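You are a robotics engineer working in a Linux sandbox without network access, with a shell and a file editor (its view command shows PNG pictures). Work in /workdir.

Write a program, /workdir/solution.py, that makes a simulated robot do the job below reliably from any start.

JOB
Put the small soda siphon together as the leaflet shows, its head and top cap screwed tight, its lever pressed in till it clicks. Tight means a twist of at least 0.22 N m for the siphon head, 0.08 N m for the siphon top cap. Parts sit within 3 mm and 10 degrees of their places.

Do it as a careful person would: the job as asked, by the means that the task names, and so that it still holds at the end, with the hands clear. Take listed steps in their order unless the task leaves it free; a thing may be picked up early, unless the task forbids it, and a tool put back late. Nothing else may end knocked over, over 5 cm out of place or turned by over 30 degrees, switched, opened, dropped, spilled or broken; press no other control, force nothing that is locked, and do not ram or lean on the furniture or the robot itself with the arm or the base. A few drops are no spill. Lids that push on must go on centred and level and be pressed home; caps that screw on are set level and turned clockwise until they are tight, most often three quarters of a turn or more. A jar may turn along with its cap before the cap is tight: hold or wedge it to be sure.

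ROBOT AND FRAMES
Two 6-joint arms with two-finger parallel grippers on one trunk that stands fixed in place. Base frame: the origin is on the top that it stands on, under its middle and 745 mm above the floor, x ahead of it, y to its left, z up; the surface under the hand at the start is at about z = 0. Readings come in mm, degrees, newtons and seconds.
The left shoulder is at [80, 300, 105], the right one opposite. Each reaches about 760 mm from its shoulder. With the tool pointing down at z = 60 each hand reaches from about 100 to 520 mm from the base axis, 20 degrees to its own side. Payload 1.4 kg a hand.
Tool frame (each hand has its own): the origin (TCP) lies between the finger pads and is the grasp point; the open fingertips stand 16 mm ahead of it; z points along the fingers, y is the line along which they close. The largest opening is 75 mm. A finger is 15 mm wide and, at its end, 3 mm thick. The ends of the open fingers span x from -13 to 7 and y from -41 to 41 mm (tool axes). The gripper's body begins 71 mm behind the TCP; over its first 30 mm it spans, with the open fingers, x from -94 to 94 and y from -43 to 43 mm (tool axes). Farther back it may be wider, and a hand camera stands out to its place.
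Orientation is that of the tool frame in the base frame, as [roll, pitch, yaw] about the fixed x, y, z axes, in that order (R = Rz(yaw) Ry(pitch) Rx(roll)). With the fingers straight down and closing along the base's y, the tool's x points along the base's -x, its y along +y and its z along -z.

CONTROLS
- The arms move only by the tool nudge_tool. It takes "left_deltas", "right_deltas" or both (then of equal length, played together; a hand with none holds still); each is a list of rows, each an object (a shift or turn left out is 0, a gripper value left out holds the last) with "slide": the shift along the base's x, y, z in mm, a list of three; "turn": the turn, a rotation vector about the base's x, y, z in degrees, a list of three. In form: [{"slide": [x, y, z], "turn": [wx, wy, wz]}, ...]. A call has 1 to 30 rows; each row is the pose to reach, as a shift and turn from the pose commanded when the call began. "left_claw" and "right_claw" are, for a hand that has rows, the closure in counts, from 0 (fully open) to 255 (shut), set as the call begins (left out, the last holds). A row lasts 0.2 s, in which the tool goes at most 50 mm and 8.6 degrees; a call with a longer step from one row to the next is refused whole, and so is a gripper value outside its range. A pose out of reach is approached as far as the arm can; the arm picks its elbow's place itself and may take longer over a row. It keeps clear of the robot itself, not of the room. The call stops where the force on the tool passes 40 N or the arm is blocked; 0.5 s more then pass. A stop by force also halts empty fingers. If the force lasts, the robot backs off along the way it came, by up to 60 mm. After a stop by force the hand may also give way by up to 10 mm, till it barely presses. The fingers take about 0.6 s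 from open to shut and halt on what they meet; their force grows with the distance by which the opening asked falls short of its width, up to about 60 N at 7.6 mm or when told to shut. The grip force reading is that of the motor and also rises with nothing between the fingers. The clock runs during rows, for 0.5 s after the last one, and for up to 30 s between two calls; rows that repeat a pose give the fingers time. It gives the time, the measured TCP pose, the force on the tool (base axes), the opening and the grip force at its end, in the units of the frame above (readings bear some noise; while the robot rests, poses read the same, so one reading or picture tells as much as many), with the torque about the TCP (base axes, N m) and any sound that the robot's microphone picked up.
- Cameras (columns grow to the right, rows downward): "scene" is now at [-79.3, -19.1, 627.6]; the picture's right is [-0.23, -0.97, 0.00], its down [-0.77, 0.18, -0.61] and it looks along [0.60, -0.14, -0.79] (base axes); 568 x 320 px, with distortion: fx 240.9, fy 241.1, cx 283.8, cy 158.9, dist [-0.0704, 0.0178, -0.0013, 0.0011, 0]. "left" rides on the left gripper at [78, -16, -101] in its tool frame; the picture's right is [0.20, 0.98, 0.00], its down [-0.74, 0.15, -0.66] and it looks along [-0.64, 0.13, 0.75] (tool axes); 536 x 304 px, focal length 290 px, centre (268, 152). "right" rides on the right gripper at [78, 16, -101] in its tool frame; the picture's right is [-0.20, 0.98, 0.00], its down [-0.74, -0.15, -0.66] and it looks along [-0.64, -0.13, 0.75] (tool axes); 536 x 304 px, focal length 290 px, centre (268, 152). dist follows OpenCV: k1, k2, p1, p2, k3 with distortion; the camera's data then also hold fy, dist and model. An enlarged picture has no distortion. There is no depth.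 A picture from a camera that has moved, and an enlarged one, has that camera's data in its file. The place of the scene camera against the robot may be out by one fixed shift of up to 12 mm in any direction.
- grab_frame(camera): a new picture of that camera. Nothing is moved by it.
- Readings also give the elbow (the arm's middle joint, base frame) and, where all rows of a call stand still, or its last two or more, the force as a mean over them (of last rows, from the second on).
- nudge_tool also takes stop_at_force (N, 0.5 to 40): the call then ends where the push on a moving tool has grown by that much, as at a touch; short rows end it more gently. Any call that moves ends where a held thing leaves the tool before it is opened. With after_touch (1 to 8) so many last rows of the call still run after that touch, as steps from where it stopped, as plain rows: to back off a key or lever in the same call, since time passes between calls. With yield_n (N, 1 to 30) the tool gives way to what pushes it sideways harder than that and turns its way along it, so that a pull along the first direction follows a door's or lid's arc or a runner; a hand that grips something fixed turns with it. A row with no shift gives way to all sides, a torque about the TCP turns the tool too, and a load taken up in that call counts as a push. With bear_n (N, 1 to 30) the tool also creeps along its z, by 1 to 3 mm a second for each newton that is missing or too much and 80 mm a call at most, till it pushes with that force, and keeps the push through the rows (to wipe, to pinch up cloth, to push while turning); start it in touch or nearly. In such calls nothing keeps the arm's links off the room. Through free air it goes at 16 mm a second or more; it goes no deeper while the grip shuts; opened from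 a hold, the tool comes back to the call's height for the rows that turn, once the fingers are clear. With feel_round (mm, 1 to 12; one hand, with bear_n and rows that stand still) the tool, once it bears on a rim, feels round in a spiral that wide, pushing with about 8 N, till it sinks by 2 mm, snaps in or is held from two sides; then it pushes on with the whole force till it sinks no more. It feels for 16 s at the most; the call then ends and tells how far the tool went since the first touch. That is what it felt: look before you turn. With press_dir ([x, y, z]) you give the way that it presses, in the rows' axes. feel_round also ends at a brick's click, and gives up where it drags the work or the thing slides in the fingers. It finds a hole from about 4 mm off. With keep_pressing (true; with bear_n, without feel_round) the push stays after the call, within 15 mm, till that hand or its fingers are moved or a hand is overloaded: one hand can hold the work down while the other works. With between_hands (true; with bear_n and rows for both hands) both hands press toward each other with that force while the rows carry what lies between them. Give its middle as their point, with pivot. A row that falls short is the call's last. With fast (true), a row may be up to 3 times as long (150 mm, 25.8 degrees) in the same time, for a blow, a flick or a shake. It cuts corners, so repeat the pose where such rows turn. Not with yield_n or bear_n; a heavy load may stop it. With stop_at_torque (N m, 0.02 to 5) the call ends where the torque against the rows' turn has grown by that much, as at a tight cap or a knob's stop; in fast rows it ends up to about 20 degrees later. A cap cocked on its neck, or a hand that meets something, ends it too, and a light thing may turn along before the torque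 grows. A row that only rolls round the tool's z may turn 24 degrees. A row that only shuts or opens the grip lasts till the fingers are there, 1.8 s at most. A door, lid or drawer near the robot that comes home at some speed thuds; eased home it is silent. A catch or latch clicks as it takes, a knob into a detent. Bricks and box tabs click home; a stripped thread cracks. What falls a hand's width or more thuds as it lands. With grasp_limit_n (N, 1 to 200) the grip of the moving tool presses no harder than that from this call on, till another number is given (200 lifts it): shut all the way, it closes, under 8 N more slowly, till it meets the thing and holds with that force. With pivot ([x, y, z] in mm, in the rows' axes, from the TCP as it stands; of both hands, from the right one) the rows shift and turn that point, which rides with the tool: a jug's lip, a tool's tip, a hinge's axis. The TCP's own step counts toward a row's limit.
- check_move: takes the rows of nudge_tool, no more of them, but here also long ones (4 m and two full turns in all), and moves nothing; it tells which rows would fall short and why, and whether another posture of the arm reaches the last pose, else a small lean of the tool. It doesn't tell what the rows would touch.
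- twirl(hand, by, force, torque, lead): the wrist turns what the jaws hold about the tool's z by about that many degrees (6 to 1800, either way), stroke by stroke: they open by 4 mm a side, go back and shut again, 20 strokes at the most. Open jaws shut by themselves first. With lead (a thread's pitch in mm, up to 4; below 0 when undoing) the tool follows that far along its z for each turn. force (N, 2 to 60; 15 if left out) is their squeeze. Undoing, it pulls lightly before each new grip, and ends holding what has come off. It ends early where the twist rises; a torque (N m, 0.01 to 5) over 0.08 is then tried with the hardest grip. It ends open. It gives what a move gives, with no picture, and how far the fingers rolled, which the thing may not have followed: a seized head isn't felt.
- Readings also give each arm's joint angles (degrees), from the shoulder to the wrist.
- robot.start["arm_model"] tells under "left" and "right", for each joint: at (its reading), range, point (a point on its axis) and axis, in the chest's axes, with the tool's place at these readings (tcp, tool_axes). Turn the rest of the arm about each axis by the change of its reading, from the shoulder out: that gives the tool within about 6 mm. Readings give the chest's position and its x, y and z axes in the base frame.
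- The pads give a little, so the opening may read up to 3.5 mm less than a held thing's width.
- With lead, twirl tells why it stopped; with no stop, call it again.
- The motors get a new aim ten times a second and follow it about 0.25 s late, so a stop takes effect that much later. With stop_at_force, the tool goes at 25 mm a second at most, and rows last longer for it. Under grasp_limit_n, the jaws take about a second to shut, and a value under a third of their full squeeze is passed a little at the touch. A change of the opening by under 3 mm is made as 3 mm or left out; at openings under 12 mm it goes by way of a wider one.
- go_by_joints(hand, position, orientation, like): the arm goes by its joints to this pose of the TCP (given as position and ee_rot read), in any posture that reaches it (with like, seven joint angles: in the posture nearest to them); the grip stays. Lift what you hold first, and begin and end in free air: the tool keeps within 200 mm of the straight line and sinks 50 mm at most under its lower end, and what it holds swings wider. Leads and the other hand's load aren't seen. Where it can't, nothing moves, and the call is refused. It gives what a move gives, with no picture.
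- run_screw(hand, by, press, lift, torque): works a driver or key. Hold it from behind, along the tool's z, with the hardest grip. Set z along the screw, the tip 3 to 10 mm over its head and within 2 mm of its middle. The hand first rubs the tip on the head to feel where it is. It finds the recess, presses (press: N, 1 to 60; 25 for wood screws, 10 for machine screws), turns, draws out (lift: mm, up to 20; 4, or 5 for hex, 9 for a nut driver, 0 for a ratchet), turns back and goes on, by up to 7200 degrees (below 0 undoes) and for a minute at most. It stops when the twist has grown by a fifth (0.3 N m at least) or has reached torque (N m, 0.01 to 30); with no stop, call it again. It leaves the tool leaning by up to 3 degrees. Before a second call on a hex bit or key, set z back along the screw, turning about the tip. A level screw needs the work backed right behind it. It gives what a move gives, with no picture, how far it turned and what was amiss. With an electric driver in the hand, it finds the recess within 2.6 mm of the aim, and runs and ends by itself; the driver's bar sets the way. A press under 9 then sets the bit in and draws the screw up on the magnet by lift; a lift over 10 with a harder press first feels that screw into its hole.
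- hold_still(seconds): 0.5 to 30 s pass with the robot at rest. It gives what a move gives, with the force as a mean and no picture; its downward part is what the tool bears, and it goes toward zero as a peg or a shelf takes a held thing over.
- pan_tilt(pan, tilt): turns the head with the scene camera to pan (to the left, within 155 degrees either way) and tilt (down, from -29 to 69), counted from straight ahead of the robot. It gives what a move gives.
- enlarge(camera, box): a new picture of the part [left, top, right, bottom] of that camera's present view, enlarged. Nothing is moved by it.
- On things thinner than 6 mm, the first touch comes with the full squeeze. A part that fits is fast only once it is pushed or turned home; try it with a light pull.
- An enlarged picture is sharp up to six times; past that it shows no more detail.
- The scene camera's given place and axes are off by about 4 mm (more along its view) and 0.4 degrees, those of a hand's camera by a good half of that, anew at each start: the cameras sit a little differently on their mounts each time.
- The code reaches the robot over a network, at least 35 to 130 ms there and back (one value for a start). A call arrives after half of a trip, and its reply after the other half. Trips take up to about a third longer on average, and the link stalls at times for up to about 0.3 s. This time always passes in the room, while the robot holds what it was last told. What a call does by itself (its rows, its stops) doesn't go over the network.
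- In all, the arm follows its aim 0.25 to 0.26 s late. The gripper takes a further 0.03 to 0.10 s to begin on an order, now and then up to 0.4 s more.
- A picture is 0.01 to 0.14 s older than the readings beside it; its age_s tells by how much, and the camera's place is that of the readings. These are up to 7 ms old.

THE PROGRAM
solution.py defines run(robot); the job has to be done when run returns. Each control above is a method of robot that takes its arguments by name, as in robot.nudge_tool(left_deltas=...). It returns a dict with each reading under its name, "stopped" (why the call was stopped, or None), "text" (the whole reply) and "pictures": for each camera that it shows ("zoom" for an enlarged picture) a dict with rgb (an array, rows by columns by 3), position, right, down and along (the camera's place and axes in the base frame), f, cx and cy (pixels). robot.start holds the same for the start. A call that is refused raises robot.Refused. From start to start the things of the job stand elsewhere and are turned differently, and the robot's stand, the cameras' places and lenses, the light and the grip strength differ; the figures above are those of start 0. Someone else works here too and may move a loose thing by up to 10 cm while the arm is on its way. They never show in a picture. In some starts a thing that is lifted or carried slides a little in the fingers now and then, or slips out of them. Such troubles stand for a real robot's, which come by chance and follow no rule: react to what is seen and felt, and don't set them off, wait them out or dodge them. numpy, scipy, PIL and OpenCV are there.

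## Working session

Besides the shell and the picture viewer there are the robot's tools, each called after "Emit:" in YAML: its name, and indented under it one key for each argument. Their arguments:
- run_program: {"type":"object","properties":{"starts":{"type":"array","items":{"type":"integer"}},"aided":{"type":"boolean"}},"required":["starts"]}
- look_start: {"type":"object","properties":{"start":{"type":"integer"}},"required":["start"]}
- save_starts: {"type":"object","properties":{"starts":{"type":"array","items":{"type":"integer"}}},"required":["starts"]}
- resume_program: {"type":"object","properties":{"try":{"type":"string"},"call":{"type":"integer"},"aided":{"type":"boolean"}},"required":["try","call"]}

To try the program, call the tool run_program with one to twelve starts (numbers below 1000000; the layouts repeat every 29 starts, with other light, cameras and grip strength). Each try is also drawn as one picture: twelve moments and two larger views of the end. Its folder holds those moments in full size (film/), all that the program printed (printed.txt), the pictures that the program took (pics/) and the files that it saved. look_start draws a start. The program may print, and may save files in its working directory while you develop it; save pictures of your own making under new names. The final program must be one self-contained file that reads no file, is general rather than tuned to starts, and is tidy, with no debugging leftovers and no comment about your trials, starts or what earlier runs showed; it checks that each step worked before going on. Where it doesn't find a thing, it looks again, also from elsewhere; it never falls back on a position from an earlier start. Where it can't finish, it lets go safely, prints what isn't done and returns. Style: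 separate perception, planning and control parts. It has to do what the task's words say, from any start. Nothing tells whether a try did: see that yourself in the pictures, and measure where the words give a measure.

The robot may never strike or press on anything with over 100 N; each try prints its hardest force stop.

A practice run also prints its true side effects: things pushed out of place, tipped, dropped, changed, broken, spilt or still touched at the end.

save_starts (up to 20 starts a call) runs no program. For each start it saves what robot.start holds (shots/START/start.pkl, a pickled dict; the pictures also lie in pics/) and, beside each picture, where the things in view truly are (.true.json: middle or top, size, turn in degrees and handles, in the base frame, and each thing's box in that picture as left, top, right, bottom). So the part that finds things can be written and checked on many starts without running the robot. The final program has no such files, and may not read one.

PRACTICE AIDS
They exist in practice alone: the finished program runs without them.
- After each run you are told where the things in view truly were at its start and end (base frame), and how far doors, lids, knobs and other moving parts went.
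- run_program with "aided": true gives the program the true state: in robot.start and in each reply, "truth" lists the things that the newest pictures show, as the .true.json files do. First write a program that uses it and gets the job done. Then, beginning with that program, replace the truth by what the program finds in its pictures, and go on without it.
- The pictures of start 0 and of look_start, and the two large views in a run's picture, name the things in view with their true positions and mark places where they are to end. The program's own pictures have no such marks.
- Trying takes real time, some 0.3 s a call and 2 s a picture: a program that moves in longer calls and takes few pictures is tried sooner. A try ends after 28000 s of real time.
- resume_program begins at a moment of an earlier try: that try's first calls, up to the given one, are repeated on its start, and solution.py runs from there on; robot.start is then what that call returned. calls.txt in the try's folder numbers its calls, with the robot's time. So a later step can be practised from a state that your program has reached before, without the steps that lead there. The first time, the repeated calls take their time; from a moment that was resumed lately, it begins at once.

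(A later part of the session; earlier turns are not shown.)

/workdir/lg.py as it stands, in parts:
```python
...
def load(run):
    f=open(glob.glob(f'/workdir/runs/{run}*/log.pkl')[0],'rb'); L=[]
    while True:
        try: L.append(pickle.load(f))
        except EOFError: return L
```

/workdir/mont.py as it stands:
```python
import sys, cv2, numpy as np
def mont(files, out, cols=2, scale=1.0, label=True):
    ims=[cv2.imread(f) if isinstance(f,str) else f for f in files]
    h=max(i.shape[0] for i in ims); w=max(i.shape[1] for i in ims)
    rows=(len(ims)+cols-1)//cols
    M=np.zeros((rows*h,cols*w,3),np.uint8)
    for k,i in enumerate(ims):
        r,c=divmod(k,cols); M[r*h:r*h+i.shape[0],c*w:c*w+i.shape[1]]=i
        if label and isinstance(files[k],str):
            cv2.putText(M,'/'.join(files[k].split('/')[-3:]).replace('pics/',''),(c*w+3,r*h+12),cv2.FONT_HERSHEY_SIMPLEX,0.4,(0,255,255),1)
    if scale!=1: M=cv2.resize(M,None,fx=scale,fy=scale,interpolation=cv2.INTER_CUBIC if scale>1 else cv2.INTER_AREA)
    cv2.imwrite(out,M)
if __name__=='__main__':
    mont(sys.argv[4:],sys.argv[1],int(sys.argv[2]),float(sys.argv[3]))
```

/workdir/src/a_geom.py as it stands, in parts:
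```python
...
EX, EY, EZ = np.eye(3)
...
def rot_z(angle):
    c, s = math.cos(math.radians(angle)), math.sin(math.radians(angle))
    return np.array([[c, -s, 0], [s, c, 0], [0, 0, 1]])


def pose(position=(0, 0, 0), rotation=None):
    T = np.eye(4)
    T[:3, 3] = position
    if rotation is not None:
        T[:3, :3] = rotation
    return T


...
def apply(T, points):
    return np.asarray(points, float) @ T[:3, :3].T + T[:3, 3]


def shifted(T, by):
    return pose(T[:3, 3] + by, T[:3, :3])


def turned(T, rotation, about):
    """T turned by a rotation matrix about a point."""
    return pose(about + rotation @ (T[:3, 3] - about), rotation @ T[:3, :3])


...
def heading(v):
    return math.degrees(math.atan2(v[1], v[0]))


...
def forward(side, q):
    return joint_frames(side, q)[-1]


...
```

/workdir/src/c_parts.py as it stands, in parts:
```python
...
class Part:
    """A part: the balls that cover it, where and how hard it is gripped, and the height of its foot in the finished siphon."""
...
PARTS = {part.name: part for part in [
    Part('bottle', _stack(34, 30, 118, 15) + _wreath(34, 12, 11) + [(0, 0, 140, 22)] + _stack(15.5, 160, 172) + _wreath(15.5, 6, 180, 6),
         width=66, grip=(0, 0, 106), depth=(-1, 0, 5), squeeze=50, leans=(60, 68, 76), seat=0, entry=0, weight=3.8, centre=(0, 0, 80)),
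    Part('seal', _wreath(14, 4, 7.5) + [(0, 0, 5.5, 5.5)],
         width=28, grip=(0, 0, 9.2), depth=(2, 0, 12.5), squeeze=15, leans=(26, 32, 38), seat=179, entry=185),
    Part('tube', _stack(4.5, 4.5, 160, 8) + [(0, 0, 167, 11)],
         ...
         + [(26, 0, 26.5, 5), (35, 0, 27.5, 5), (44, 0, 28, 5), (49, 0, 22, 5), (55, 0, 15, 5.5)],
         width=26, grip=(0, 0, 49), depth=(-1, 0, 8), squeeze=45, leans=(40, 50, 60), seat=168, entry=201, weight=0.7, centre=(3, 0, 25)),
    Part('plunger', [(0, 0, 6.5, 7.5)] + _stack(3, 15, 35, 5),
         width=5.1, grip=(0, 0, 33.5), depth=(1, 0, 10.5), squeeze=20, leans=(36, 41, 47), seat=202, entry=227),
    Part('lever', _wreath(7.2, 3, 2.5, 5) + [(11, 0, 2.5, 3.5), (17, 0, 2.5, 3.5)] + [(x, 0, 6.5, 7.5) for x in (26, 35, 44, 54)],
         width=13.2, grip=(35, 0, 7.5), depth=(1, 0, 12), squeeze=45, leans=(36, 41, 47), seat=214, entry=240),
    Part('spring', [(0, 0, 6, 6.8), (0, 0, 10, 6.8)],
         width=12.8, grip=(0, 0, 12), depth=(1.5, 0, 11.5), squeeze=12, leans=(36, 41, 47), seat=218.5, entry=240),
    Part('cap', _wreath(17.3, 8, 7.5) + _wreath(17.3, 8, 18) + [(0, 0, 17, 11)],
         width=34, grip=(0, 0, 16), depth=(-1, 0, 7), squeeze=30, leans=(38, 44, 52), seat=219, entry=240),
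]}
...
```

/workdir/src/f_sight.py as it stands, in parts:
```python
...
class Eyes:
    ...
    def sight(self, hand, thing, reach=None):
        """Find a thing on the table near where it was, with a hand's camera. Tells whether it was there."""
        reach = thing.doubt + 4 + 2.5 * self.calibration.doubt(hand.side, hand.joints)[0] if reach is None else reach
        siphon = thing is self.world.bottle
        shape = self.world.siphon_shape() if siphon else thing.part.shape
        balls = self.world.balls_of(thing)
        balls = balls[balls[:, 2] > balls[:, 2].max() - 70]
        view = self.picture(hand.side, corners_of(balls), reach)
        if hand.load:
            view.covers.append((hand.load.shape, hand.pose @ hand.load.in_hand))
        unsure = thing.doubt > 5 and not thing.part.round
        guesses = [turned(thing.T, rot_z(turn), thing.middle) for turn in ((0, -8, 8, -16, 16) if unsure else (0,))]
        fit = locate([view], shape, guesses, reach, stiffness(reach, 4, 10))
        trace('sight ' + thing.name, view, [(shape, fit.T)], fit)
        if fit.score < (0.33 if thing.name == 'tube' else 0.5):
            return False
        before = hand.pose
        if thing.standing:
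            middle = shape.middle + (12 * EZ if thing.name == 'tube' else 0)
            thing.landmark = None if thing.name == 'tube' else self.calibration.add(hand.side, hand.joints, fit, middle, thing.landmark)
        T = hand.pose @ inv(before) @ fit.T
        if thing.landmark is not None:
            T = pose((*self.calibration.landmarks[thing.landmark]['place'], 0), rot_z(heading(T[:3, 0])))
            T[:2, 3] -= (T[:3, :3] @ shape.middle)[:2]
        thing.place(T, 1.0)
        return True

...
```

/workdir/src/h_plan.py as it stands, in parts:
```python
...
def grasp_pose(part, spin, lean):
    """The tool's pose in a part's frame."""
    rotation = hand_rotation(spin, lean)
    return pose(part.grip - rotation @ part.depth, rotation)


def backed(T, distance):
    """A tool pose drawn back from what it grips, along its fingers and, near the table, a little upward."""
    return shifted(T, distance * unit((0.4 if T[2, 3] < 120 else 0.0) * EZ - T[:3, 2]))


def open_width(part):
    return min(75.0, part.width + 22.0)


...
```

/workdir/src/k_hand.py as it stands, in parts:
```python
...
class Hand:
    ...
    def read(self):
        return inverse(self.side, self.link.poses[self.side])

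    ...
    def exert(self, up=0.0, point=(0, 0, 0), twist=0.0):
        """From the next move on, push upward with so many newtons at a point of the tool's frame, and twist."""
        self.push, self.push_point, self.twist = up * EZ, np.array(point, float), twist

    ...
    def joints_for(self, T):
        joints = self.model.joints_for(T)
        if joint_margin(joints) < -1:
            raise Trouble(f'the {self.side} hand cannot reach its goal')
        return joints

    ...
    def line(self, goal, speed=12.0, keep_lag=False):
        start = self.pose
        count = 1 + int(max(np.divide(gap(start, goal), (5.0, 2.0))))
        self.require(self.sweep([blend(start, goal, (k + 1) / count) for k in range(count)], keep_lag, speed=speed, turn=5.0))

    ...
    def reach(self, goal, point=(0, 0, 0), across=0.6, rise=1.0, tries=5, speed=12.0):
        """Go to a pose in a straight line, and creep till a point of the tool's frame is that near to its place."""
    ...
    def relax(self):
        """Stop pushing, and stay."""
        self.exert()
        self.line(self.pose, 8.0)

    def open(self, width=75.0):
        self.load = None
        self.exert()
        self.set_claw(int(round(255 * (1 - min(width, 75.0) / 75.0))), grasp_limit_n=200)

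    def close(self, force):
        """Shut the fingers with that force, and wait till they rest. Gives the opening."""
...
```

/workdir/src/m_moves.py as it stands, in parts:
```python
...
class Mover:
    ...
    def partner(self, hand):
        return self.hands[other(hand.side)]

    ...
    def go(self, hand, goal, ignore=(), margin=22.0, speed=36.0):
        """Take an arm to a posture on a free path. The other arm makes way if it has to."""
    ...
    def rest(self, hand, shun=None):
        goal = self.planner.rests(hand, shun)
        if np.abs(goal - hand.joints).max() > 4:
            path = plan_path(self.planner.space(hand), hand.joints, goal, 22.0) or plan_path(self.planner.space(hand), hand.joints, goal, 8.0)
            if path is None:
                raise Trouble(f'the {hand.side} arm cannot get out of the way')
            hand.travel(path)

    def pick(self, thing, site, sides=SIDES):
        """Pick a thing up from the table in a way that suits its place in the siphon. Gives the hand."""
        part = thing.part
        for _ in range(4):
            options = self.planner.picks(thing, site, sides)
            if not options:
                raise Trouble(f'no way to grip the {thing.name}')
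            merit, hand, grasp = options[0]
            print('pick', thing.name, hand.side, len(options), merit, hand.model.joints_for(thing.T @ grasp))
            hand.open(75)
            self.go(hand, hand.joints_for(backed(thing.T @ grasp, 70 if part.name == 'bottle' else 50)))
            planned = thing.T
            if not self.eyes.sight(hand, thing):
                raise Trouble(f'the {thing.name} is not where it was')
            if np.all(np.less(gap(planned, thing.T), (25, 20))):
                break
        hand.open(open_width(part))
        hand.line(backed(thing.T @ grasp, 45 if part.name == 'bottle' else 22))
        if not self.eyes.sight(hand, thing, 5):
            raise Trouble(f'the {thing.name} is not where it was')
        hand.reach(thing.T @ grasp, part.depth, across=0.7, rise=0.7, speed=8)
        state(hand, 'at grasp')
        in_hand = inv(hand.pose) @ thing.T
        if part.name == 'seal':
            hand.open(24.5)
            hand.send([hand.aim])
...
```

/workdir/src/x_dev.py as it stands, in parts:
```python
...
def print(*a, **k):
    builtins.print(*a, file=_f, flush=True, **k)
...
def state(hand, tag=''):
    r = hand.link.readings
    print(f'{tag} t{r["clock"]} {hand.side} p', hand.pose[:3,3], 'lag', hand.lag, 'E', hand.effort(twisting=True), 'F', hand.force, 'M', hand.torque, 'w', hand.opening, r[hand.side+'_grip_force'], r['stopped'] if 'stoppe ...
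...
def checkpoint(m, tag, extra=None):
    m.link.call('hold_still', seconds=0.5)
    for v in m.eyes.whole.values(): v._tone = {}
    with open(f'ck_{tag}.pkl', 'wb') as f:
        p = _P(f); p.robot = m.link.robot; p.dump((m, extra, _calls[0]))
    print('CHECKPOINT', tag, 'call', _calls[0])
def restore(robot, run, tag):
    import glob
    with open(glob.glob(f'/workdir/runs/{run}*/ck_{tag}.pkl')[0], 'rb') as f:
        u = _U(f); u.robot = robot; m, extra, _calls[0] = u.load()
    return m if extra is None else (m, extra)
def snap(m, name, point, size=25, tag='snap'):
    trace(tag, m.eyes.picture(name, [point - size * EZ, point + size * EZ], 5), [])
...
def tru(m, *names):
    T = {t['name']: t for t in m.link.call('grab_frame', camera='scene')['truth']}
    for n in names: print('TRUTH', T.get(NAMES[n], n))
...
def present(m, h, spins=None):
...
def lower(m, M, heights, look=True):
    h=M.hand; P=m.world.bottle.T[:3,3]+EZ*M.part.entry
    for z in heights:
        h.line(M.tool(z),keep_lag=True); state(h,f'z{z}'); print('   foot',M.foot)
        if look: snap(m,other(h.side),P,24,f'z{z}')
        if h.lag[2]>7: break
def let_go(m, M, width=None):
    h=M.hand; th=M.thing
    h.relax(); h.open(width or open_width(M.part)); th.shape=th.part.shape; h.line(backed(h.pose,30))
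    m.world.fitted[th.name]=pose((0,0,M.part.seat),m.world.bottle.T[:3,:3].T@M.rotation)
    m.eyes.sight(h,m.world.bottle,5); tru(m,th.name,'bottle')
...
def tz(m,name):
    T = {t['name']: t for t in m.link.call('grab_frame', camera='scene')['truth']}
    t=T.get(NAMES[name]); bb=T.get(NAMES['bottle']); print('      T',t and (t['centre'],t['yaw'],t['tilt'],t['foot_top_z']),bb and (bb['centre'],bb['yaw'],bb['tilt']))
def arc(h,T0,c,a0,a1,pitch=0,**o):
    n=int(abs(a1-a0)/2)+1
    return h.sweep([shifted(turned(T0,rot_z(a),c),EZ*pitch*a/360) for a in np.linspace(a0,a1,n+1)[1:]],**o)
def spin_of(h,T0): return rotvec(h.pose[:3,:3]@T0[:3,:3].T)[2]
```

```bash
cd /workdir && git add -A src exp.py >/dev/null 2>&1; git commit -qm "head strokes" ; cat build.sh last.sh tr.py lg.py; ls runs/022*; grep -n "      T " runs/021*/out.txt | tail -4
python3 - <<'E'
import re
s=open('src/c_parts.py').read()
s=s.replace("seat=168, entry=201","seat=172.5, entry=201").replace("seat=202, entry=227","seat=206.5, entry=231.5").replace("seat=214, entry=240","seat=218.5, entry=244.5").replace("seat=218.5, entry=240),\n    Part('cap'","seat=223, entry=244.5),\n    Part('cap'").replace("seat=219, entry=240","seat=223, entry=244.5")
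open('src/c_parts.py','w').write(s)
E
grep -n "seat=" src/c_parts.py
cat > exp.py <<'E'
def run(robot):
    m,(M,y0)=restore(robot,'022','h'); w=m.world; b=w.bottle; h=M.hand; o=m.partner(h); P=b.T[:3,3]+EZ*185
    print(w.fitted, b.T)
    h.line(backed(h.pose,45)); o.open(75); o.line(shifted(o.pose,-60*o.pose[:3,2]+8*EZ))
    b.landmark=None
    w.fitted['head']=pose((0,0,172.5),b.T[:3,:3].T@rot_z(147))
    h.open(75); print(m.eyes.sight(h,b,8)); print(b.T, heading((b.T@w.fitted['head'])[:3,0]))
    tru(m,'head','bottle','plunger','lever','spring','cap')
    checkpoint(m,'i')
    h=m.pick(w.things['plunger'],b.T[:3,3])
    M=present(m,h)
    checkpoint(m,'j',M)
    lower(m,M,[228,222,216,211,208])
    tru(m,'plunger')
    let_go(m,M)
    checkpoint(m,'k')
E
sh build.sh
```

```text
cd /workdir; cat src/[a-w]_*.py src/x_dev.py exp.py > solution.py; python3 -m py_compile solution.py
ls -d /workdir/runs/* | tail -${1:-1}
import sys,glob
from mont import mont
run=sorted(glob.glob('/workdir/runs/*'))[-1] if sys.argv[1]=='-' else sorted(glob.glob(f'/workdir/runs/{sys.argv[1]}*'))[0]
ns=[]
for a in sys.argv[4:]:
    if '-' in a: x,y=a.split('-'); ns+=range(int(x),int(y)+1)
    else: ns.append(int(a))
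fs=[f for n in ns for f in glob.glob(f'{run}/tr/{n:03d}.jpg')]
mont(fs,'/workdir/tmp/a.png',int(sys.argv[2]),float(sys.argv[3]),label=False)
import pickle,glob,numpy as np
def load(run):
    f=open(glob.glob(f'/workdir/runs/{run}*/log.pkl')[0],'rb'); L=[]
    while True:
        try: L.append(pickle.load(f))
        except EOFError: return L
calls.txt
ck_g9.pkl
ck_h.pkl
film
film.png
log.pkl
out.txt
pics
printed.txt
solution.py
tr
98:      T ([293.0, -36.0, 204.0], 69.0, 0, [174.0, 233.0]) ([300.0, -18.0, 93.0], -16.0, 0)
112:      T ([285.0, -6.0, 203.0], -39.0, 0, [174.0, 233.0]) ([300.0, -18.0, 93.0], -16.0, 0)
126:      T ([317.0, -8.0, 202.0], -148.0, 0, [173.0, 232.0]) ([300.0, -18.0, 93.0], -16.0, 0)
128:      T ([317.0, -8.0, 202.0], -148.0, 0, [173.0, 232.0]) ([300.0, -18.0, 93.0], -16.0, 0)
82:         width=66, grip=(0, 0, 106), depth=(-1, 0, 5), squeeze=50, leans=(60, 68, 76), seat=0, entry=0, weight=3.8, centre=(0, 0, 80)),
84:         width=28, grip=(0, 0, 9.2), depth=(2, 0, 12.5), squeeze=15, leans=(26, 32, 38), seat=179, entry=185),
86:         width=12, grip=(0, 0, 173.5), depth=(2.5, 0, 10.5), squeeze=25, leans=(60, 66, 72), seat=25, entry=190),
89:         width=26, grip=(0, 0, 49), depth=(-1, 0, 8), squeeze=45, leans=(40, 50, 60), seat=172.5, entry=201, weight=0.7, centre=(3, 0, 25)),
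91:         width=5.1, grip=(0, 0, 33.5), depth=(1, 0, 10.5), squeeze=20, leans=(36, 41, 47), seat=206.5, entry=231.5),
93:         width=13.2, grip=(35, 0, 7.5), depth=(1, 0, 12), squeeze=45, leans=(36, 41, 47), seat=218.5, entry=244.5),
95:         width=12.8, grip=(0, 0, 12), depth=(1.5, 0, 11.5), squeeze=12, leans=(36, 41, 47), seat=223, entry=244.5),
97:         width=34, grip=(0, 0, 16), depth=(-1, 0, 7), squeeze=30, leans=(38, 44, 52), seat=223, entry=244.5),bash: git: command not found
```

Emit:
resume_program:
  try: "022_start15"
  call: 379
  aided: true

```text
start 15: the program ran to its end; ended at 528 s after 63 calls; force stops 0; side effects: none; picture: runs/023_start15/film.png
truly, at the start (base frame, mm): small siphon bottle middle [478.0, -17.0, 93.0], turned -20.0 degrees; neck seal middle [219.0, 100.0, 6.0], turned -179.0 degrees; dip tube middle [407.0, 160.0, 100.0], turned -113.0 degrees; valve plunger middle [174.0, -135.0, 19.0], turned 61.0 degrees; siphon head middle [132.0, 83.0, 15.0], turned 166.0 degrees; siphon lever middle [349.0, -91.0, 7.0], turned 28.0 degrees; siphon top cap middle [517.0, -291.0, 14.0], turned -64.0 degrees; tube stand middle [407.0, 160.0, 25.0], turned -113.0 degrees; siphon leaflet middle [599.0, 345.0, 133.0], turned -90.0 degrees; bicarbonate box middle [655.0, -570.0, 85.0], turned -100.0 degrees
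truly, at the end (base frame, mm): small siphon bottle middle [298.0, -18.0, 93.0], turned -17.0 degrees; valve plunger middle [298.0, -18.0, 224.0], turned 75.0 degrees; siphon head middle [314.0, -29.0, 202.0], turned 147.0 degrees; siphon lever middle [349.0, -91.0, 7.0], turned 28.0 degrees; siphon top cap middle [517.0, -291.0, 14.0], turned -64.0 degrees; tube stand middle [407.0, 160.0, 25.0], turned -113.0 degrees
```

```bash
cd /workdir && cat $(sh last.sh)/out.txt; python3 tr.py - 4 0.55 1-20
```

```text
{'seal': array([[  0.69,  -0.73,   0.  ,   0.  ],
       [  0.73,   0.69,   0.  ,   0.  ],
       [  0.  ,   0.  ,   1.  , 179.  ],
       [  0.  ,   0.  ,   0.  ,   1.  ]]), 'tube': array([[ 0.94,  0.35,  0.  ,  0.  ],
       [-0.35,  0.94,  0.  ,  0.  ],
       [ 0.  ,  0.  ,  1.  , 25.  ],
       [ 0.  ,  0.  ,  0.  ,  1.  ]]), 'head': array([[  0.92,  -0.4 ,   0.  ,   0.  ],
       [  0.4 ,   0.92,   0.  ,   0.  ],
       [  0.  ,   0.  ,   1.  , 173.  ],
       [  0.  ,   0.  ,   0.  ,   1.  ]])} [[  1.    -0.08   0.   300.79]
 [  0.08   1.     0.   -20.68]
 [  0.     0.     1.     0.  ]
 [  0.     0.     0.     1.  ]]
  # 1 sight bottle 0.52 n269 [298.35 -19.07  -0.14] axis [0.  0.2]
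True
[[  0.99  -0.11   0.   298.23]
 [  0.11   0.99   0.   -18.36]
 [  0.     0.     1.     0.  ]
 [  0.     0.     0.     1.  ]] 148.4970629390945
TRUTH {'name': 'siphon head', 'centre': [314.0, -29.0, 202.0], 'size': [79.0, 40.0, 59.0], 'yaw': 147.0, 'tilt': 0, 'foot_top_z': [172.0, 231.0]}
TRUTH {'name': 'small siphon bottle', 'centre': [298.0, -18.0, 93.0], 'size': [66.0, 66.0, 185.0], 'yaw': -17.0, 'tilt': 0, 'foot_top_z': [0.0, 185.0]}
TRUTH {'name': 'valve plunger', 'centre': [174.0, -135.0, 19.0], 'size': [14.0, 14.0, 38.0], 'yaw': 61.0, 'tilt': 0, 'foot_top_z': [0.0, 38.0]}
TRUTH {'name': 'siphon lever', 'centre': [349.0, -91.0, 7.0], 'size': [67.0, 14.0, 14.0], 'yaw': 28.0, 'tilt': 0, 'foot_top_z': [0.0, 14.0]}
TRUTH spring
TRUTH {'name': 'siphon top cap', 'centre': [517.0, -291.0, 14.0], 'size': [34.0, 34.0, 28.0], 'yaw': -64.0, 'tilt': 0, 'foot_top_z': [0.0, 28.0]}
CHECKPOINT i call 386
pick plunger left 54 38.731427051412695 [-74.67  16.86 108.49  17.85   3.76  -2.95]
  # 2 sight plunger 0.75 n137 [ 175.84 -138.71    2.  ] axis [-0.55  0.83]
  # 3 sight plunger 0.63 n197 [ 176.34 -140.4     0.76] axis [0.29 1.55]
at grasp t491.2 left p [ 175.14 -133.97   41.68] lag [-0.14  0.24  0.22] E [-0.14  0.18 -0.   -0.04] F [ 0.4 -1.4  3.1] M [ 0.07 -0.01  0.12] w 26.6 0.0 None {}
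closed t494.5 left p [ 174.57 -134.41   41.43] lag [-1.04 -0.26  0.02] E [ 0.04  0.22  0.12 -0.02] F [-0.2 -0.7  1.4] M [-0.03 -0.02  0.03] w 4.5 22.3 None {}
lifted t496.0 left p [ 173.93 -132.49   60.67] lag [-1.42  1.7  -5.81] E [-0.12  1.13  1.97 -0.01] F [-0.2  2.1 -2.6] M [-0.09  0.   -0.01] w 4.5 22.4 None {}
  # 4 inspect plunger 0.67 n164 [ 174.99 -136.06   20.57] axis [ 0.02 -0.13]
  # 5 inspect plunger 0.67 n158 [299.11 -18.62 246.28] axis [-0.7  0.6]
  # 6 sight bottle 0.62 n72 [301.3  -21.05  -0.98] axis [-0.13  0.51]
9 (np.float64(42.381314893853045), array([ 53.57, -34.35, 112.29,  41.97,   7.13,   8.19]))
  # 7 sight bottle 0.60 n159 [299.56 -18.4   -0.39] axis [-0.2   0.15]
  # 8 compare left 0.69 0.63 n156 [298.95 -17.81 239.45] axis [0.08 0.09]
     bias left [ 0.06  0.12 -0.06] sight [ 0.56 -0.6  -0.58] move [ 0.37 -0.85 -0.66] sd [0.19 0.19 0.2 ]
  # 9 compare right 0.60 0.58 n146 [297.61 -14.09 241.09] axis [ 1.43 -0.33]
     bias right [-1.91  2.52  1.69] sight [ 0.75  0.65 -0.12] move [ 0.72  2.45 -0.69] sd [0.17 0.18 0.23]
  foot [ -2.23   2.87 241.49] bias [-2.    2.34  1.83] error 0.28115337609875496
  # 10 compare left 0.75 0.64 n154 [300.76 -19.94 232.27] axis [ 0.27 -0.41]
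     bias left [ 0.07  0.42 -0.38] sight [ 0.57 -0.61 -0.56] move [ 0.46 -0.86 -0.49] sd [0.19 0.19 0.19]
  # 11 compare right 0.61 0.47 n155 [299.18 -16.93 233.6 ] axis [ 1.08 -0.11]
     bias right [-1.93  2.46  1.37] sight [ 0.75  0.65 -0.12] move [-0.01 -0.1   0.1 ] sd [0.18 0.18 0.21]
  foot [ -0.11   0.64 233.74] bias [-1.84  2.47  1.4 ] error 0.28143735183366564
CHECKPOINT j call 425
z228 t518.9 left p [298.38 -15.82 266.22] lag [-0.78 -0.84 -2.33] E [ 0.16  0.14  0.8  -0.01] F [ 1.5 -2.5  2.8] M [ 0.05  0.1  -0.06] w 4.5 21.5 None {}
   foot [  0.88   0.7  227.  ]
  # 12 z228
z222 t519.9 left p [298.12 -15.41 261.72] lag [-0.32 -0.06 -1.86] E [ 0.06 -0.14  0.64 -0.04] F [ 2.2 -2.3  2.2] M [0.07 0.05 0.03] w 4.5 21.9 None {}
   foot [  0.71   1.   222.51]
  # 13 z222
z216 t521.0 left p [297.46 -16.02 254.76] lag [-0.    0.51 -2.3 ] E [ 0.11 -0.25  0.72 -0.04] F [ 1.6 -2.2  1.5] M [0.04 0.03 0.03] w 4.5 21.8 None {}
   foot [ -0.19   0.39 215.53]
  # 14 z216
z211 t522.0 left p [298.1  -16.63 249.15] lag [-0.08 -0.3  -3.33] E [-0.19  0.28  1.08 -0.05] F [ 2.  -1.4  2.3] M [0.05 0.03 0.01] w 4.5 22.3 None {}
   foot [  0.64  -0.45 209.96]
  # 15 z211
z208 t522.8 left p [297.32 -15.83 248.15] lag [-0.33  0.17 -2.39] E [-0.22  0.28  0.72 -0.08] F [ 1.9 -2.1  2.2] M [0.07 0.05 0.01] w 4.5 21.8 None {}
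   foot [ -0.11   0.3  208.97]
  # 16 z208
TRUTH {'name': 'valve plunger', 'centre': [298.0, -18.0, 227.0], 'size': [14.0, 14.0, 38.0], 'yaw': 79.0, 'tilt': 1, 'foot_top_z': [208.0, 246.0]}
  # 17 sight bottle 0.76 n178 [299.37 -19.42  -0.27] axis [-0.22  0.16]
TRUTH {'name': 'valve plunger', 'centre': [298.0, -18.0, 224.0], 'size': [14.0, 14.0, 38.0], 'yaw': 75.0, 'tilt': 0, 'foot_top_z': [205.0, 243.0]}
TRUTH {'name': 'small siphon bottle', 'centre': [298.0, -18.0, 93.0], 'size': [66.0, 66.0, 185.0], 'yaw': -17.0, 'tilt': 0, 'foot_top_z': [0.0, 185.0]}
CHECKPOINT k call 442
```

View /workdir/tmp/a.png

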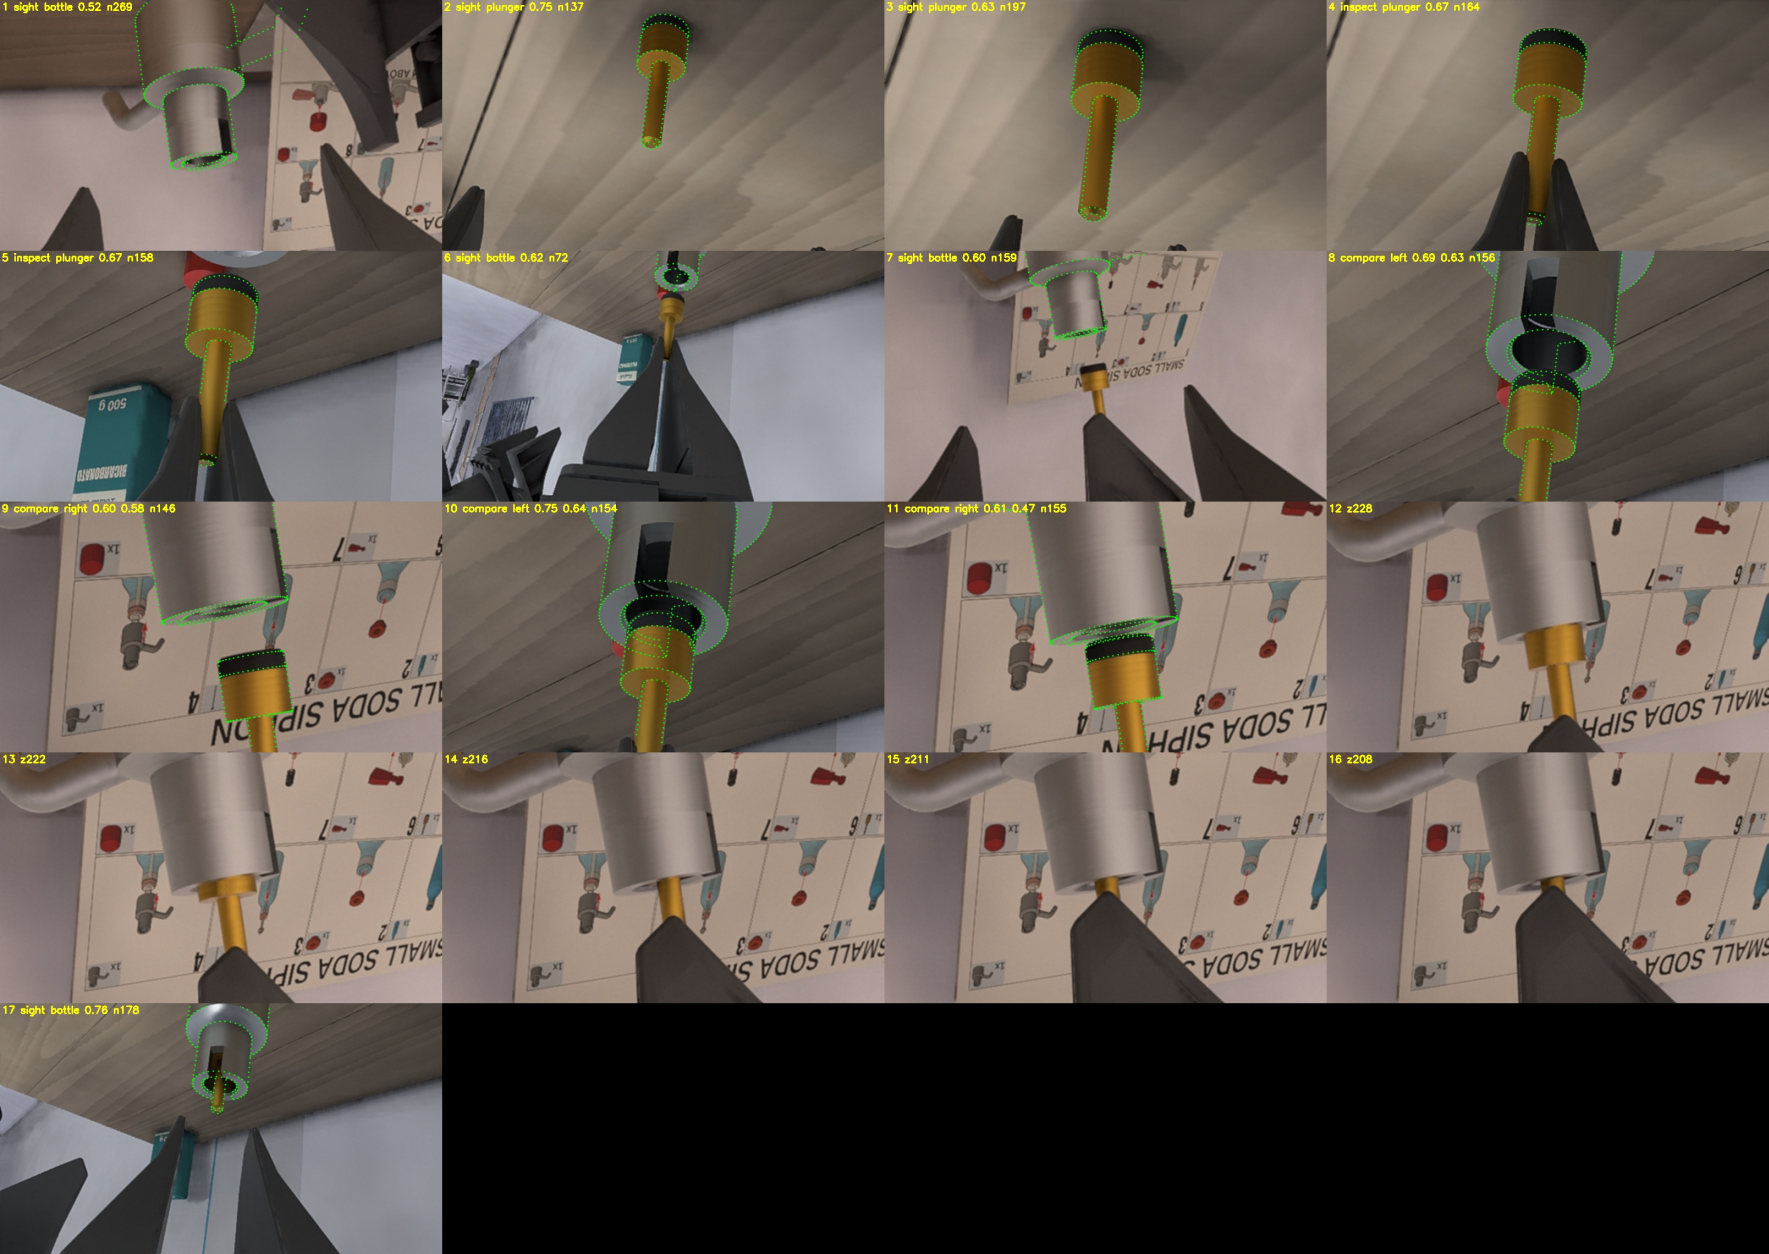

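```bash
cd /workdir && mkdir -p bak && cp -r src bak/src_023 && python3 - <<'E'
s=open('src/c_parts.py').read()
s=s.replace("seat=206.5","seat=205").replace("grip=(35, 0, 7.5)","grip=(30, 0, 6.5)").replace("seat=218.5, entry=244.5","seat=218, entry=243").replace("seat=223, entry=244.5","seat=222.5, entry=243")
open('src/c_parts.py','w').write(s)
E
cat > exp.py <<'E'
def run(robot):
    m=restore(robot,'023','k'); w=m.world; b=w.bottle; h=m.hands['right']; o=m.partner(h); P=b.T[:3,3]+EZ*185
    w.fitted['head']=pose((0,0,172.5),b.T[:3,:3].T@rot_z(-33)); w.fitted['plunger'][2,3]=205
    m.rest(o)
    def tool(yaw): return pose(b.T[:3,3]+EZ*172.5)@grasp_pose(PARTS['head'],yaw,45)
    h.open(60); m.go(h,h.joints_for(backed(tool(100),40))); m.eyes.sight(h,b)
    h.reach(tool(100)); print('close',h.close(40)); T=h.pose; c=apply(T,PARTS['head'].depth)
    for t in range(0,-97,-25):
        arc(h,T,c,t,t-25,turn=5); state(h,f'turn {t-25} {spin_of(h,T):.1f}'); tz(m,'head')
    b.T=turned(b.T,rot_z(spin_of(h,T)),c); b.landmark=None
    h.relax(); h.open(60); h.line(backed(h.pose,40)); m.eyes.sight(h,b,8); tz(m,'head'); yaw=heading((b.T@w.fitted['head'])[:3,0]); print('yaw',yaw)
    checkpoint(m,'l')
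    real=m.planner.matings; m.planner.matings=lambda h,p,i,s,spins=None: real(h,p,i,s,[yaw+180])
    g=m.planner.grasps; m.planner.grasps=lambda th:[x for x in g(th) if x[0][0,2]>0]
    h=m.pick(w.things['lever'],b.T[:3,3])
    M=present(m,h); del m.planner.matings, m.planner.grasps
    checkpoint(m,'m',M)
    lower(m,M,[238,233,229,226,223,220,217]); tz(m,'lever')
    checkpoint(m,'n',M)
    for F in (3,6,9,12,15,18):
        h.exert(-F,M.part.depth); h.line(M.tool(218)); state(h,f'push {F}'); print('   foot',M.foot); tz(m,'lever'); snap(m,o.side,b.T[:3,3]+EZ*228,24,f'F{F}')
    h.exert(); h.line(h.pose); h.open(35); h.line(backed(h.pose,30)); tz(m,'lever'); snap(m,o.side,b.T[:3,3]+EZ*228,24)
    checkpoint(m,'o',M)
E
sh build.sh
```

```text
(no output)
```

Emit:
resume_program:
  try: "023_start15"
  call: 442
  aided: true

```text
start 15: the program crashed; ended at 562 s after 29 calls; force stops 0; side effects: ss bottle is still touched; picture: runs/024_start15/film.png
truly, at the start (base frame, mm): small siphon bottle middle [478.0, -17.0, 93.0], turned -20.0 degrees; neck seal middle [219.0, 100.0, 6.0], turned -179.0 degrees; dip tube middle [407.0, 160.0, 100.0], turned -113.0 degrees; valve plunger middle [174.0, -135.0, 19.0], turned 61.0 degrees; siphon head middle [132.0, 83.0, 15.0], turned 166.0 degrees; siphon lever middle [349.0, -91.0, 7.0], turned 28.0 degrees; siphon top cap middle [517.0, -291.0, 14.0], turned -64.0 degrees; tube stand middle [407.0, 160.0, 25.0], turned -113.0 degrees; siphon leaflet middle [599.0, 345.0, 133.0], turned -90.0 degrees; bicarbonate box middle [655.0, -570.0, 85.0], turned -100.0 degrees
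truly, at the end (base frame, mm): small siphon bottle middle [301.0, -20.0, 93.0], turned -120.0 degrees; valve plunger middle [301.0, -20.0, 224.0], turned -25.0 degrees; valve spring middle [324.0, -139.0, 8.0], turned 79.0 degrees; siphon head middle [287.0, -33.0, 202.0], turned 44.0 degrees; siphon lever middle [349.0, -91.0, 7.0], turned 28.0 degrees; siphon top cap middle [517.0, -291.0, 14.0], turned -64.0 degrees; tube stand middle [407.0, 160.0, 25.0], turned -113.0 degrees; siphon leaflet middle [599.0, 345.0, 133.0], turned -90.0 degrees
Traceback (most recent call last):
  File "solution.py", line 1824, in run
    h=m.pick(w.things['lever'],b.T[:3,3])
  File "solution.py", line 1600, in pick
    self.go(hand, hand.joints_for(backed(thing.T @ grasp, 70 if part.name == 'bottle' else 50)))
    ~~~~~~~^^^^^^^^^^^^^^^^^^^^^^^^^^^^^^^^^^^^^^^^^^^^^^^^^^^^^^^^^^^^^^^^^^^^^^^^^^^^^^^^^^^^^
  File "solution.py", line 1579, in go
    return hand.travel(path, speed)
           ~~~~~~~~~~~^^^^^^^^^^^^^
  File "solution.py", line 1481, in travel
    raise Trouble(f'the {self.side} hand fell short of its goal')
<run_path>.Trouble: the right hand fell short of its goal
```

```bash
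cd /workdir && cat $(sh last.sh)/out.txt; python3 tr.py - 5 0.42 1-30
```

```text
  # 1 sight bottle 0.51 n268 [299.36 -21.42   0.26] axis [-0.21  0.15]
close 25.2
turn -25 -25.2 t545.8 right p [300.92 -26.85 225.84] lag [ 3.03 -1.68  0.39] E [-0.16  0.81 -0.53 -0.11] F [5.2 3.  5.6] M [-0.19  0.04  0.06] w 25.2 32.7 None {}
      T ([312.0, -37.0, 202.0], 122.0, 0, [172.0, 231.0]) ([302.0, -21.0, 93.0], -42.0, 0)
turn -50 -49.7 t547.9 right p [296.57 -22.38 225.72] lag [1.09 1.49 0.33] E [-0.22 -0.34  0.25 -0.08] F [2.  0.9 1.8] M [-0.07 -0.02  0.11] w 25.2 31.5 None {}
      T ([302.0, -36.0, 202.0], 98.0, 0, [172.0, 231.0]) ([300.0, -16.0, 93.0], -66.0, 0)
turn -75 -74.8 t549.9 right p [292.32 -23.62 225.44] lag [-1.49 -1.96  0.01] E [ 0.27  0.47 -0.45 -0.08] F [-1.  -2.  -0.9] M [ 0.07 -0.02  0.04] w 25.2 31.8 None {}
      T ([291.0, -39.0, 202.0], 73.0, 0, [172.0, 232.0]) ([297.0, -21.0, 93.0], -91.0, 0)
turn -100 -100.1 t552.0 right p [295.21 -20.15 225.34] lag [ 2.15 -1.27 -0.1 ] E [-1.14  0.    0.46 -0.12] F [ 0.4 -2.7 -2.2] M [0.03 0.02 0.04] w 25.2 32.6 None {}
      T ([288.0, -34.0, 202.0], 47.0, 0, [172.0, 231.0]) ([302.0, -20.0, 93.0], -116.0, 0)
  # 2 sight bottle 0.49 n296 [301.19 -19.88  -0.03] axis [0.53 0.  ]
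      T ([289.0, -34.0, 202.0], 47.0, 0, [172.0, 231.0]) ([302.0, -20.0, 93.0], -116.0, 0)
yaw -134.47579653578964
CHECKPOINT l call 468
pick lever right 3 30.459568087094176 [ 37.29   3.13 131.97   9.05   5.01  10.91]
```

View /workdir/tmp/a.png

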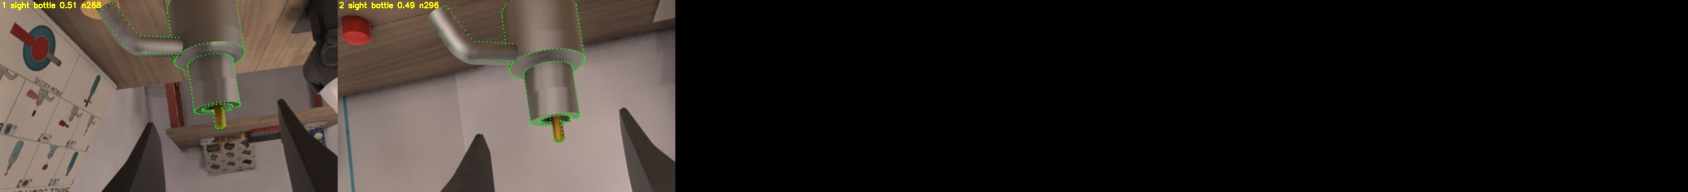

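```bash
cd /workdir && ls $(sh last.sh)/film; tail -4 $(sh last.sh)/calls.txt | cut -c1-300; python3 - <<'E'
import lg,numpy as np
np.set_printoptions(precision=1,suppress=True)
for e in lg.load('024')[-4:]: print(e['side'],len(e['aims']),e['a0'],e['aims'][-1],e['q'],e['F'],e['stopped'])
E
```

```text
00_466s.png
01_491s.png
02_518s.png
03_518s.png
04_546s.png
05_546s.png
06_548s.png
07_550s.png
08_552s.png
09_552s.png
10_556s.png
11_562s.png
468 557.0 s hold_still
469 558.0 s nudge_tool
470 561.3 s nudge_tool
471 562.1 s nudge_tool
right 5 [61.1  4.9 81.7 67.5 37.9 55.7] [65.7  5.6 73.6 78.2 39.7 61. ] [65.6  5.5 73.7 78.  39.6 60.9] [ 0.8 -3.  -4. ] None
right 1 [65.7  5.6 73.6 78.2 39.7 61. ] [65.7  5.6 73.6 78.2 39.7 61. ] [65.6  5.5 73.7 78.  39.6 60.9] [-0.6 -1.2 -1.2] None
right 13 [65.7  5.6 73.6 78.2 39.7 61. ] [ 37.9  -6.3 129.8  20.7   5.4  11.4] [ 37.8  -7.2 129.   20.6   5.7  11.7] [-0.2 -1.5  5.6] None
right 1 [ 37.9  -6.3 129.8  20.7   5.4  11.4] [ 37.9  -6.3 129.8  20.7   5.4  11.4] [ 37.8  -7.2 129.   20.6   5.7  11.7] [ 0.6 -1.   3.8] None
```

View /workdir/runs/024_start15/film.png

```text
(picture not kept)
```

```bash
cd /workdir && python3 - <<'E'
s=open('src/m_moves.py').read()
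s=s.replace("""            hand.open(75)
            self.go(hand, hand.joints_for(backed(thing.T""","""            hand.open(open_width(part))
            self.go(hand, hand.joints_for(backed(thing.T""").replace("""        hand.open(open_width(part))
        hand.line(backed(thing.T @ grasp, 45""","""        hand.line(backed(thing.T @ grasp, 45""")
open('src/m_moves.py','w').write(s)
s=open('src/f_sight.py').read()
s=s.replace("(0.33 if thing.name == 'tube' else 0.5)","(0.33 if thing.name == 'tube' else 0.42)")
open('src/f_sight.py','w').write(s)
s=open('exp.py').read().split('\n')
i=[k for k,l in enumerate(s) if "checkpoint(m,'l')" in l][0]
s=["def run(robot):","    m=restore(robot,'024','l'); w=m.world; b=w.bottle; h=m.hands['right']; o=m.partner(h); m.eyes.sight(h,b,8); yaw=heading((b.T@w.fitted['head'])[:3,0])"]+s[i+1:]
open('exp.py','w').write('\n'.join(s))
E
sh build.sh
```

```text
(no output)
```

Emit:
resume_program:
  try: "024_start15"
  call: 468
  aided: true

```text
start 15: the program crashed; ended at 557 s after 1 calls; force stops 0; side effects: none; picture: runs/025_start15/film.png
truly, at the start (base frame, mm): small siphon bottle middle [478.0, -17.0, 93.0], turned -20.0 degrees; neck seal middle [219.0, 100.0, 6.0], turned -179.0 degrees; dip tube middle [407.0, 160.0, 100.0], turned -113.0 degrees; valve plunger middle [174.0, -135.0, 19.0], turned 61.0 degrees; siphon head middle [132.0, 83.0, 15.0], turned 166.0 degrees; siphon lever middle [349.0, -91.0, 7.0], turned 28.0 degrees; siphon top cap middle [517.0, -291.0, 14.0], turned -64.0 degrees; tube stand middle [407.0, 160.0, 25.0], turned -113.0 degrees; siphon leaflet middle [599.0, 345.0, 133.0], turned -90.0 degrees; bicarbonate box middle [655.0, -570.0, 85.0], turned -100.0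 degrees
truly, at the end (base frame, mm): small siphon bottle middle [302.0, -20.0, 93.0], turned -116.0 degrees; valve plunger middle [302.0, -19.0, 224.0], turned -20.0 degrees; siphon head middle [289.0, -34.0, 202.0], turned 47.0 degrees; siphon lever middle [349.0, -91.0, 7.0], turned 28.0 degrees; siphon top cap middle [517.0, -291.0, 14.0], turned -64.0 degrees; tube stand middle [407.0, 160.0, 25.0], turned -113.0 degrees; siphon leaflet middle [599.0, 345.0, 133.0], turned -90.0 degrees
Traceback (most recent call last):
  File "solution.py", line 1813, in run
    h=m.pick(w.things['lever'],b.T[:3,3])
  File "solution.py", line 1596, in pick
    raise Trouble(f'no way to grip the {thing.name}')
<run_path>.Trouble: no way to grip the lever
```

```bash
cd /workdir && cat $(sh last.sh)/out.txt; python3 tr.py - 5 0.42 1-30
```

```text
  # 1 sight bottle 0.48 n298 [301.87 -19.7    0.08] axis [ 0.35 -0.02]
```

View /workdir/tmp/a.png

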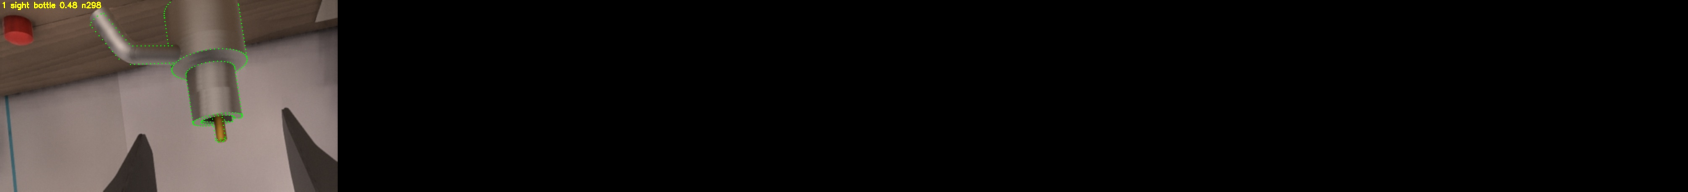

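```bash
cd /workdir && sed -i '1i def open_width(part): return part.width+13' exp.py && sh build.sh
```

```text
(no output)
```

Emit:
resume_program:
  try: "024_start15"
  call: 468
  aided: true

```text
start 15: the program crashed; ended at 569 s after 11 calls; force stops 0; side effects: none; picture: runs/026_start15/film.png
truly, at the start (base frame, mm): small siphon bottle middle [478.0, -17.0, 93.0], turned -20.0 degrees; neck seal middle [219.0, 100.0, 6.0], turned -179.0 degrees; dip tube middle [407.0, 160.0, 100.0], turned -113.0 degrees; valve plunger middle [174.0, -135.0, 19.0], turned 61.0 degrees; siphon head middle [132.0, 83.0, 15.0], turned 166.0 degrees; siphon lever middle [349.0, -91.0, 7.0], turned 28.0 degrees; siphon top cap middle [517.0, -291.0, 14.0], turned -64.0 degrees; tube stand middle [407.0, 160.0, 25.0], turned -113.0 degrees; siphon leaflet middle [599.0, 345.0, 133.0], turned -90.0 degrees; bicarbonate box middle [655.0, -570.0, 85.0], turned -100.0 degrees
truly, at the end (base frame, mm): small siphon bottle middle [302.0, -20.0, 93.0], turned -116.0 degrees; valve spring middle [324.0, -139.0, 8.0], turned 79.0 degrees; siphon head middle [289.0, -34.0, 202.0], turned 47.0 degrees; siphon lever middle [349.0, -91.0, 7.0], turned 28.0 degrees; siphon top cap middle [517.0, -291.0, 14.0], turned -64.0 degrees; tube stand middle [407.0, 160.0, 25.0], turned -113.0 degrees; siphon leaflet middle [599.0, 345.0, 133.0], turned -90.0 degrees
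Traceback (most recent call last):
  File "solution.py", line 1814, in run
    h=m.pick(w.things['lever'],b.T[:3,3])
  File "solution.py", line 1609, in pick
    hand.reach(thing.T @ grasp, part.depth, across=0.7, rise=0.7, speed=8)
    ~~~~~~~~~~^^^^^^^^^^^^^^^^^^^^^^^^^^^^^^^^^^^^^^^^^^^^^^^^^^^^^^^^^^^^
  File "solution.py", line 1511, in reach
    raise Trouble(f'the {self.side} hand is held back')
<run_path>.Trouble: the right hand is held back
```

```bash
cd /workdir && cat $(sh last.sh)/out.txt; python3 tr.py - 5 0.42 1-30
```

```text
  # 1 sight bottle 0.49 n298 [301.69 -19.55   0.04] axis [ 0.37 -0.05]
pick lever right 1 28.315217882974107 [ 37.77   0.49 137.56   1.16   5.97  10.84]
  # 2 sight lever 0.59 n262 [ 325.59 -105.39    0.66] axis [-2.38  5.74]
  # 3 sight lever 0.48 n373 [ 323.27 -105.91    1.64] axis [0.66 1.19]
```

View /workdir/tmp/a.png

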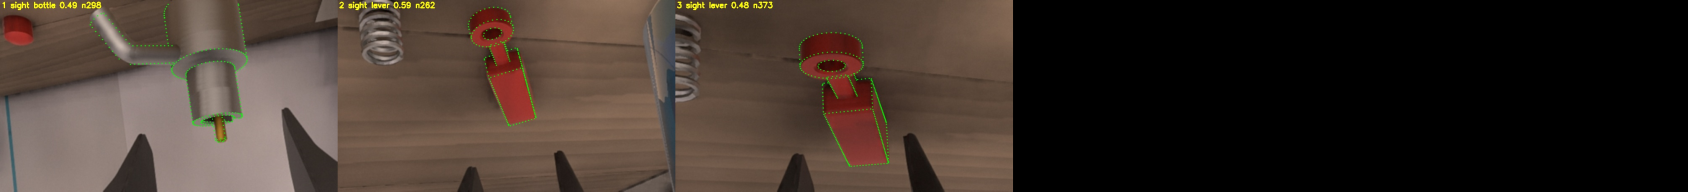

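```bash
cd /workdir && cat > exp_off.py <<'E'
import sys; sys.argv=['x']
import lg,numpy as np
exec(open('off.py').read()) if 0 else None
E
cat off.py; python3 - <<'E'
import lg,numpy as np
np.set_printoptions(precision=2,suppress=True,linewidth=200)
exec(open('src/a_geom.py').read())
for e in lg.load('026')[-7:]: print(e['side'],len(e['aims']),e['aims'][-1],e['q']-e['aims'][-1],forward(e['side'],e['q'])[:3,3],forward(e['side'],e['q'])[:3,3]-forward(e['side'],e['aims'][-1])[:3,3],e['F'],e['stopped'])
E
```

```text
import glob,pickle,sys
for _f in sorted(glob.glob('/workdir/src/[a-w]_*.py')): exec(compile(open(_f).read(),_f,'exec'))
from mont import mont
np.set_printoptions(precision=2,suppress=True,linewidth=200)
def trace(*a,**k): pass
class Fake:
    def __init__(s,n=15): s.start=pickle.load(open(f'/workdir/shots/{n}/start.pkl','rb'))
right 15 [ 38.57 -10.36 136.1   13.54   6.48  11.46] [ 0.25 -0.42 -0.27  0.42  0.71  0.58] [ 325.  -101.8   63.3] [0.32 0.05 3.19] [-0.1  0.4  1.3] None
right 4 [ 41.96  -3.26 135.6    8.71  13.81  11.03] [ 0.28 -0.34  0.45 -0.15  0.05  0.27] [333.3 -94.3  35.6] [-2.27  0.31 -0.46] [-0.8 -2.4  1.4] None
right 5 [ 37.61   0.33 137.66   1.34   6.22  11.11] [ 0.33 -0.3  -0.26  0.24  0.35  0.13] [346.4 -90.   19.5] [0.22 1.63 2.75] [0.1 0.2 2.1] None
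right 1 [ 37.17   0.62 137.92   1.1    5.87  10.99] [ 0.52 -0.58 -0.1   0.11  0.38  0.16] [345.9 -91.3  17.8] [-0.43  2.51  3.78] [-2.9  0.1  4.8] None
right 1 [ 36.98   0.91 137.76   1.23   5.84  10.96] [ 0.74 -0.85  0.04  0.    0.55  0.35] [346.  -91.4  17.8] [-0.99  3.3   4.82] [-3.3 -2.9  0.6] None
right 1 [ 36.83   1.11 137.66   1.31   5.71  10.81] [ 0.49 -0.96 -0.17  0.41 -0.07  0.33] [346.2 -91.7  17.9] [-1.14  3.49  5.7 ] [-4.5 -1.2  3.2] None
right 1 [ 36.97   1.24 137.79   1.03   6.14  10.79] [ 0.44 -1.07 -0.36  0.78 -0.26  0.43] [346.3 -91.8  18. ] [-1.31  3.76  6.66] [-1.6  0.   4.4] None
```

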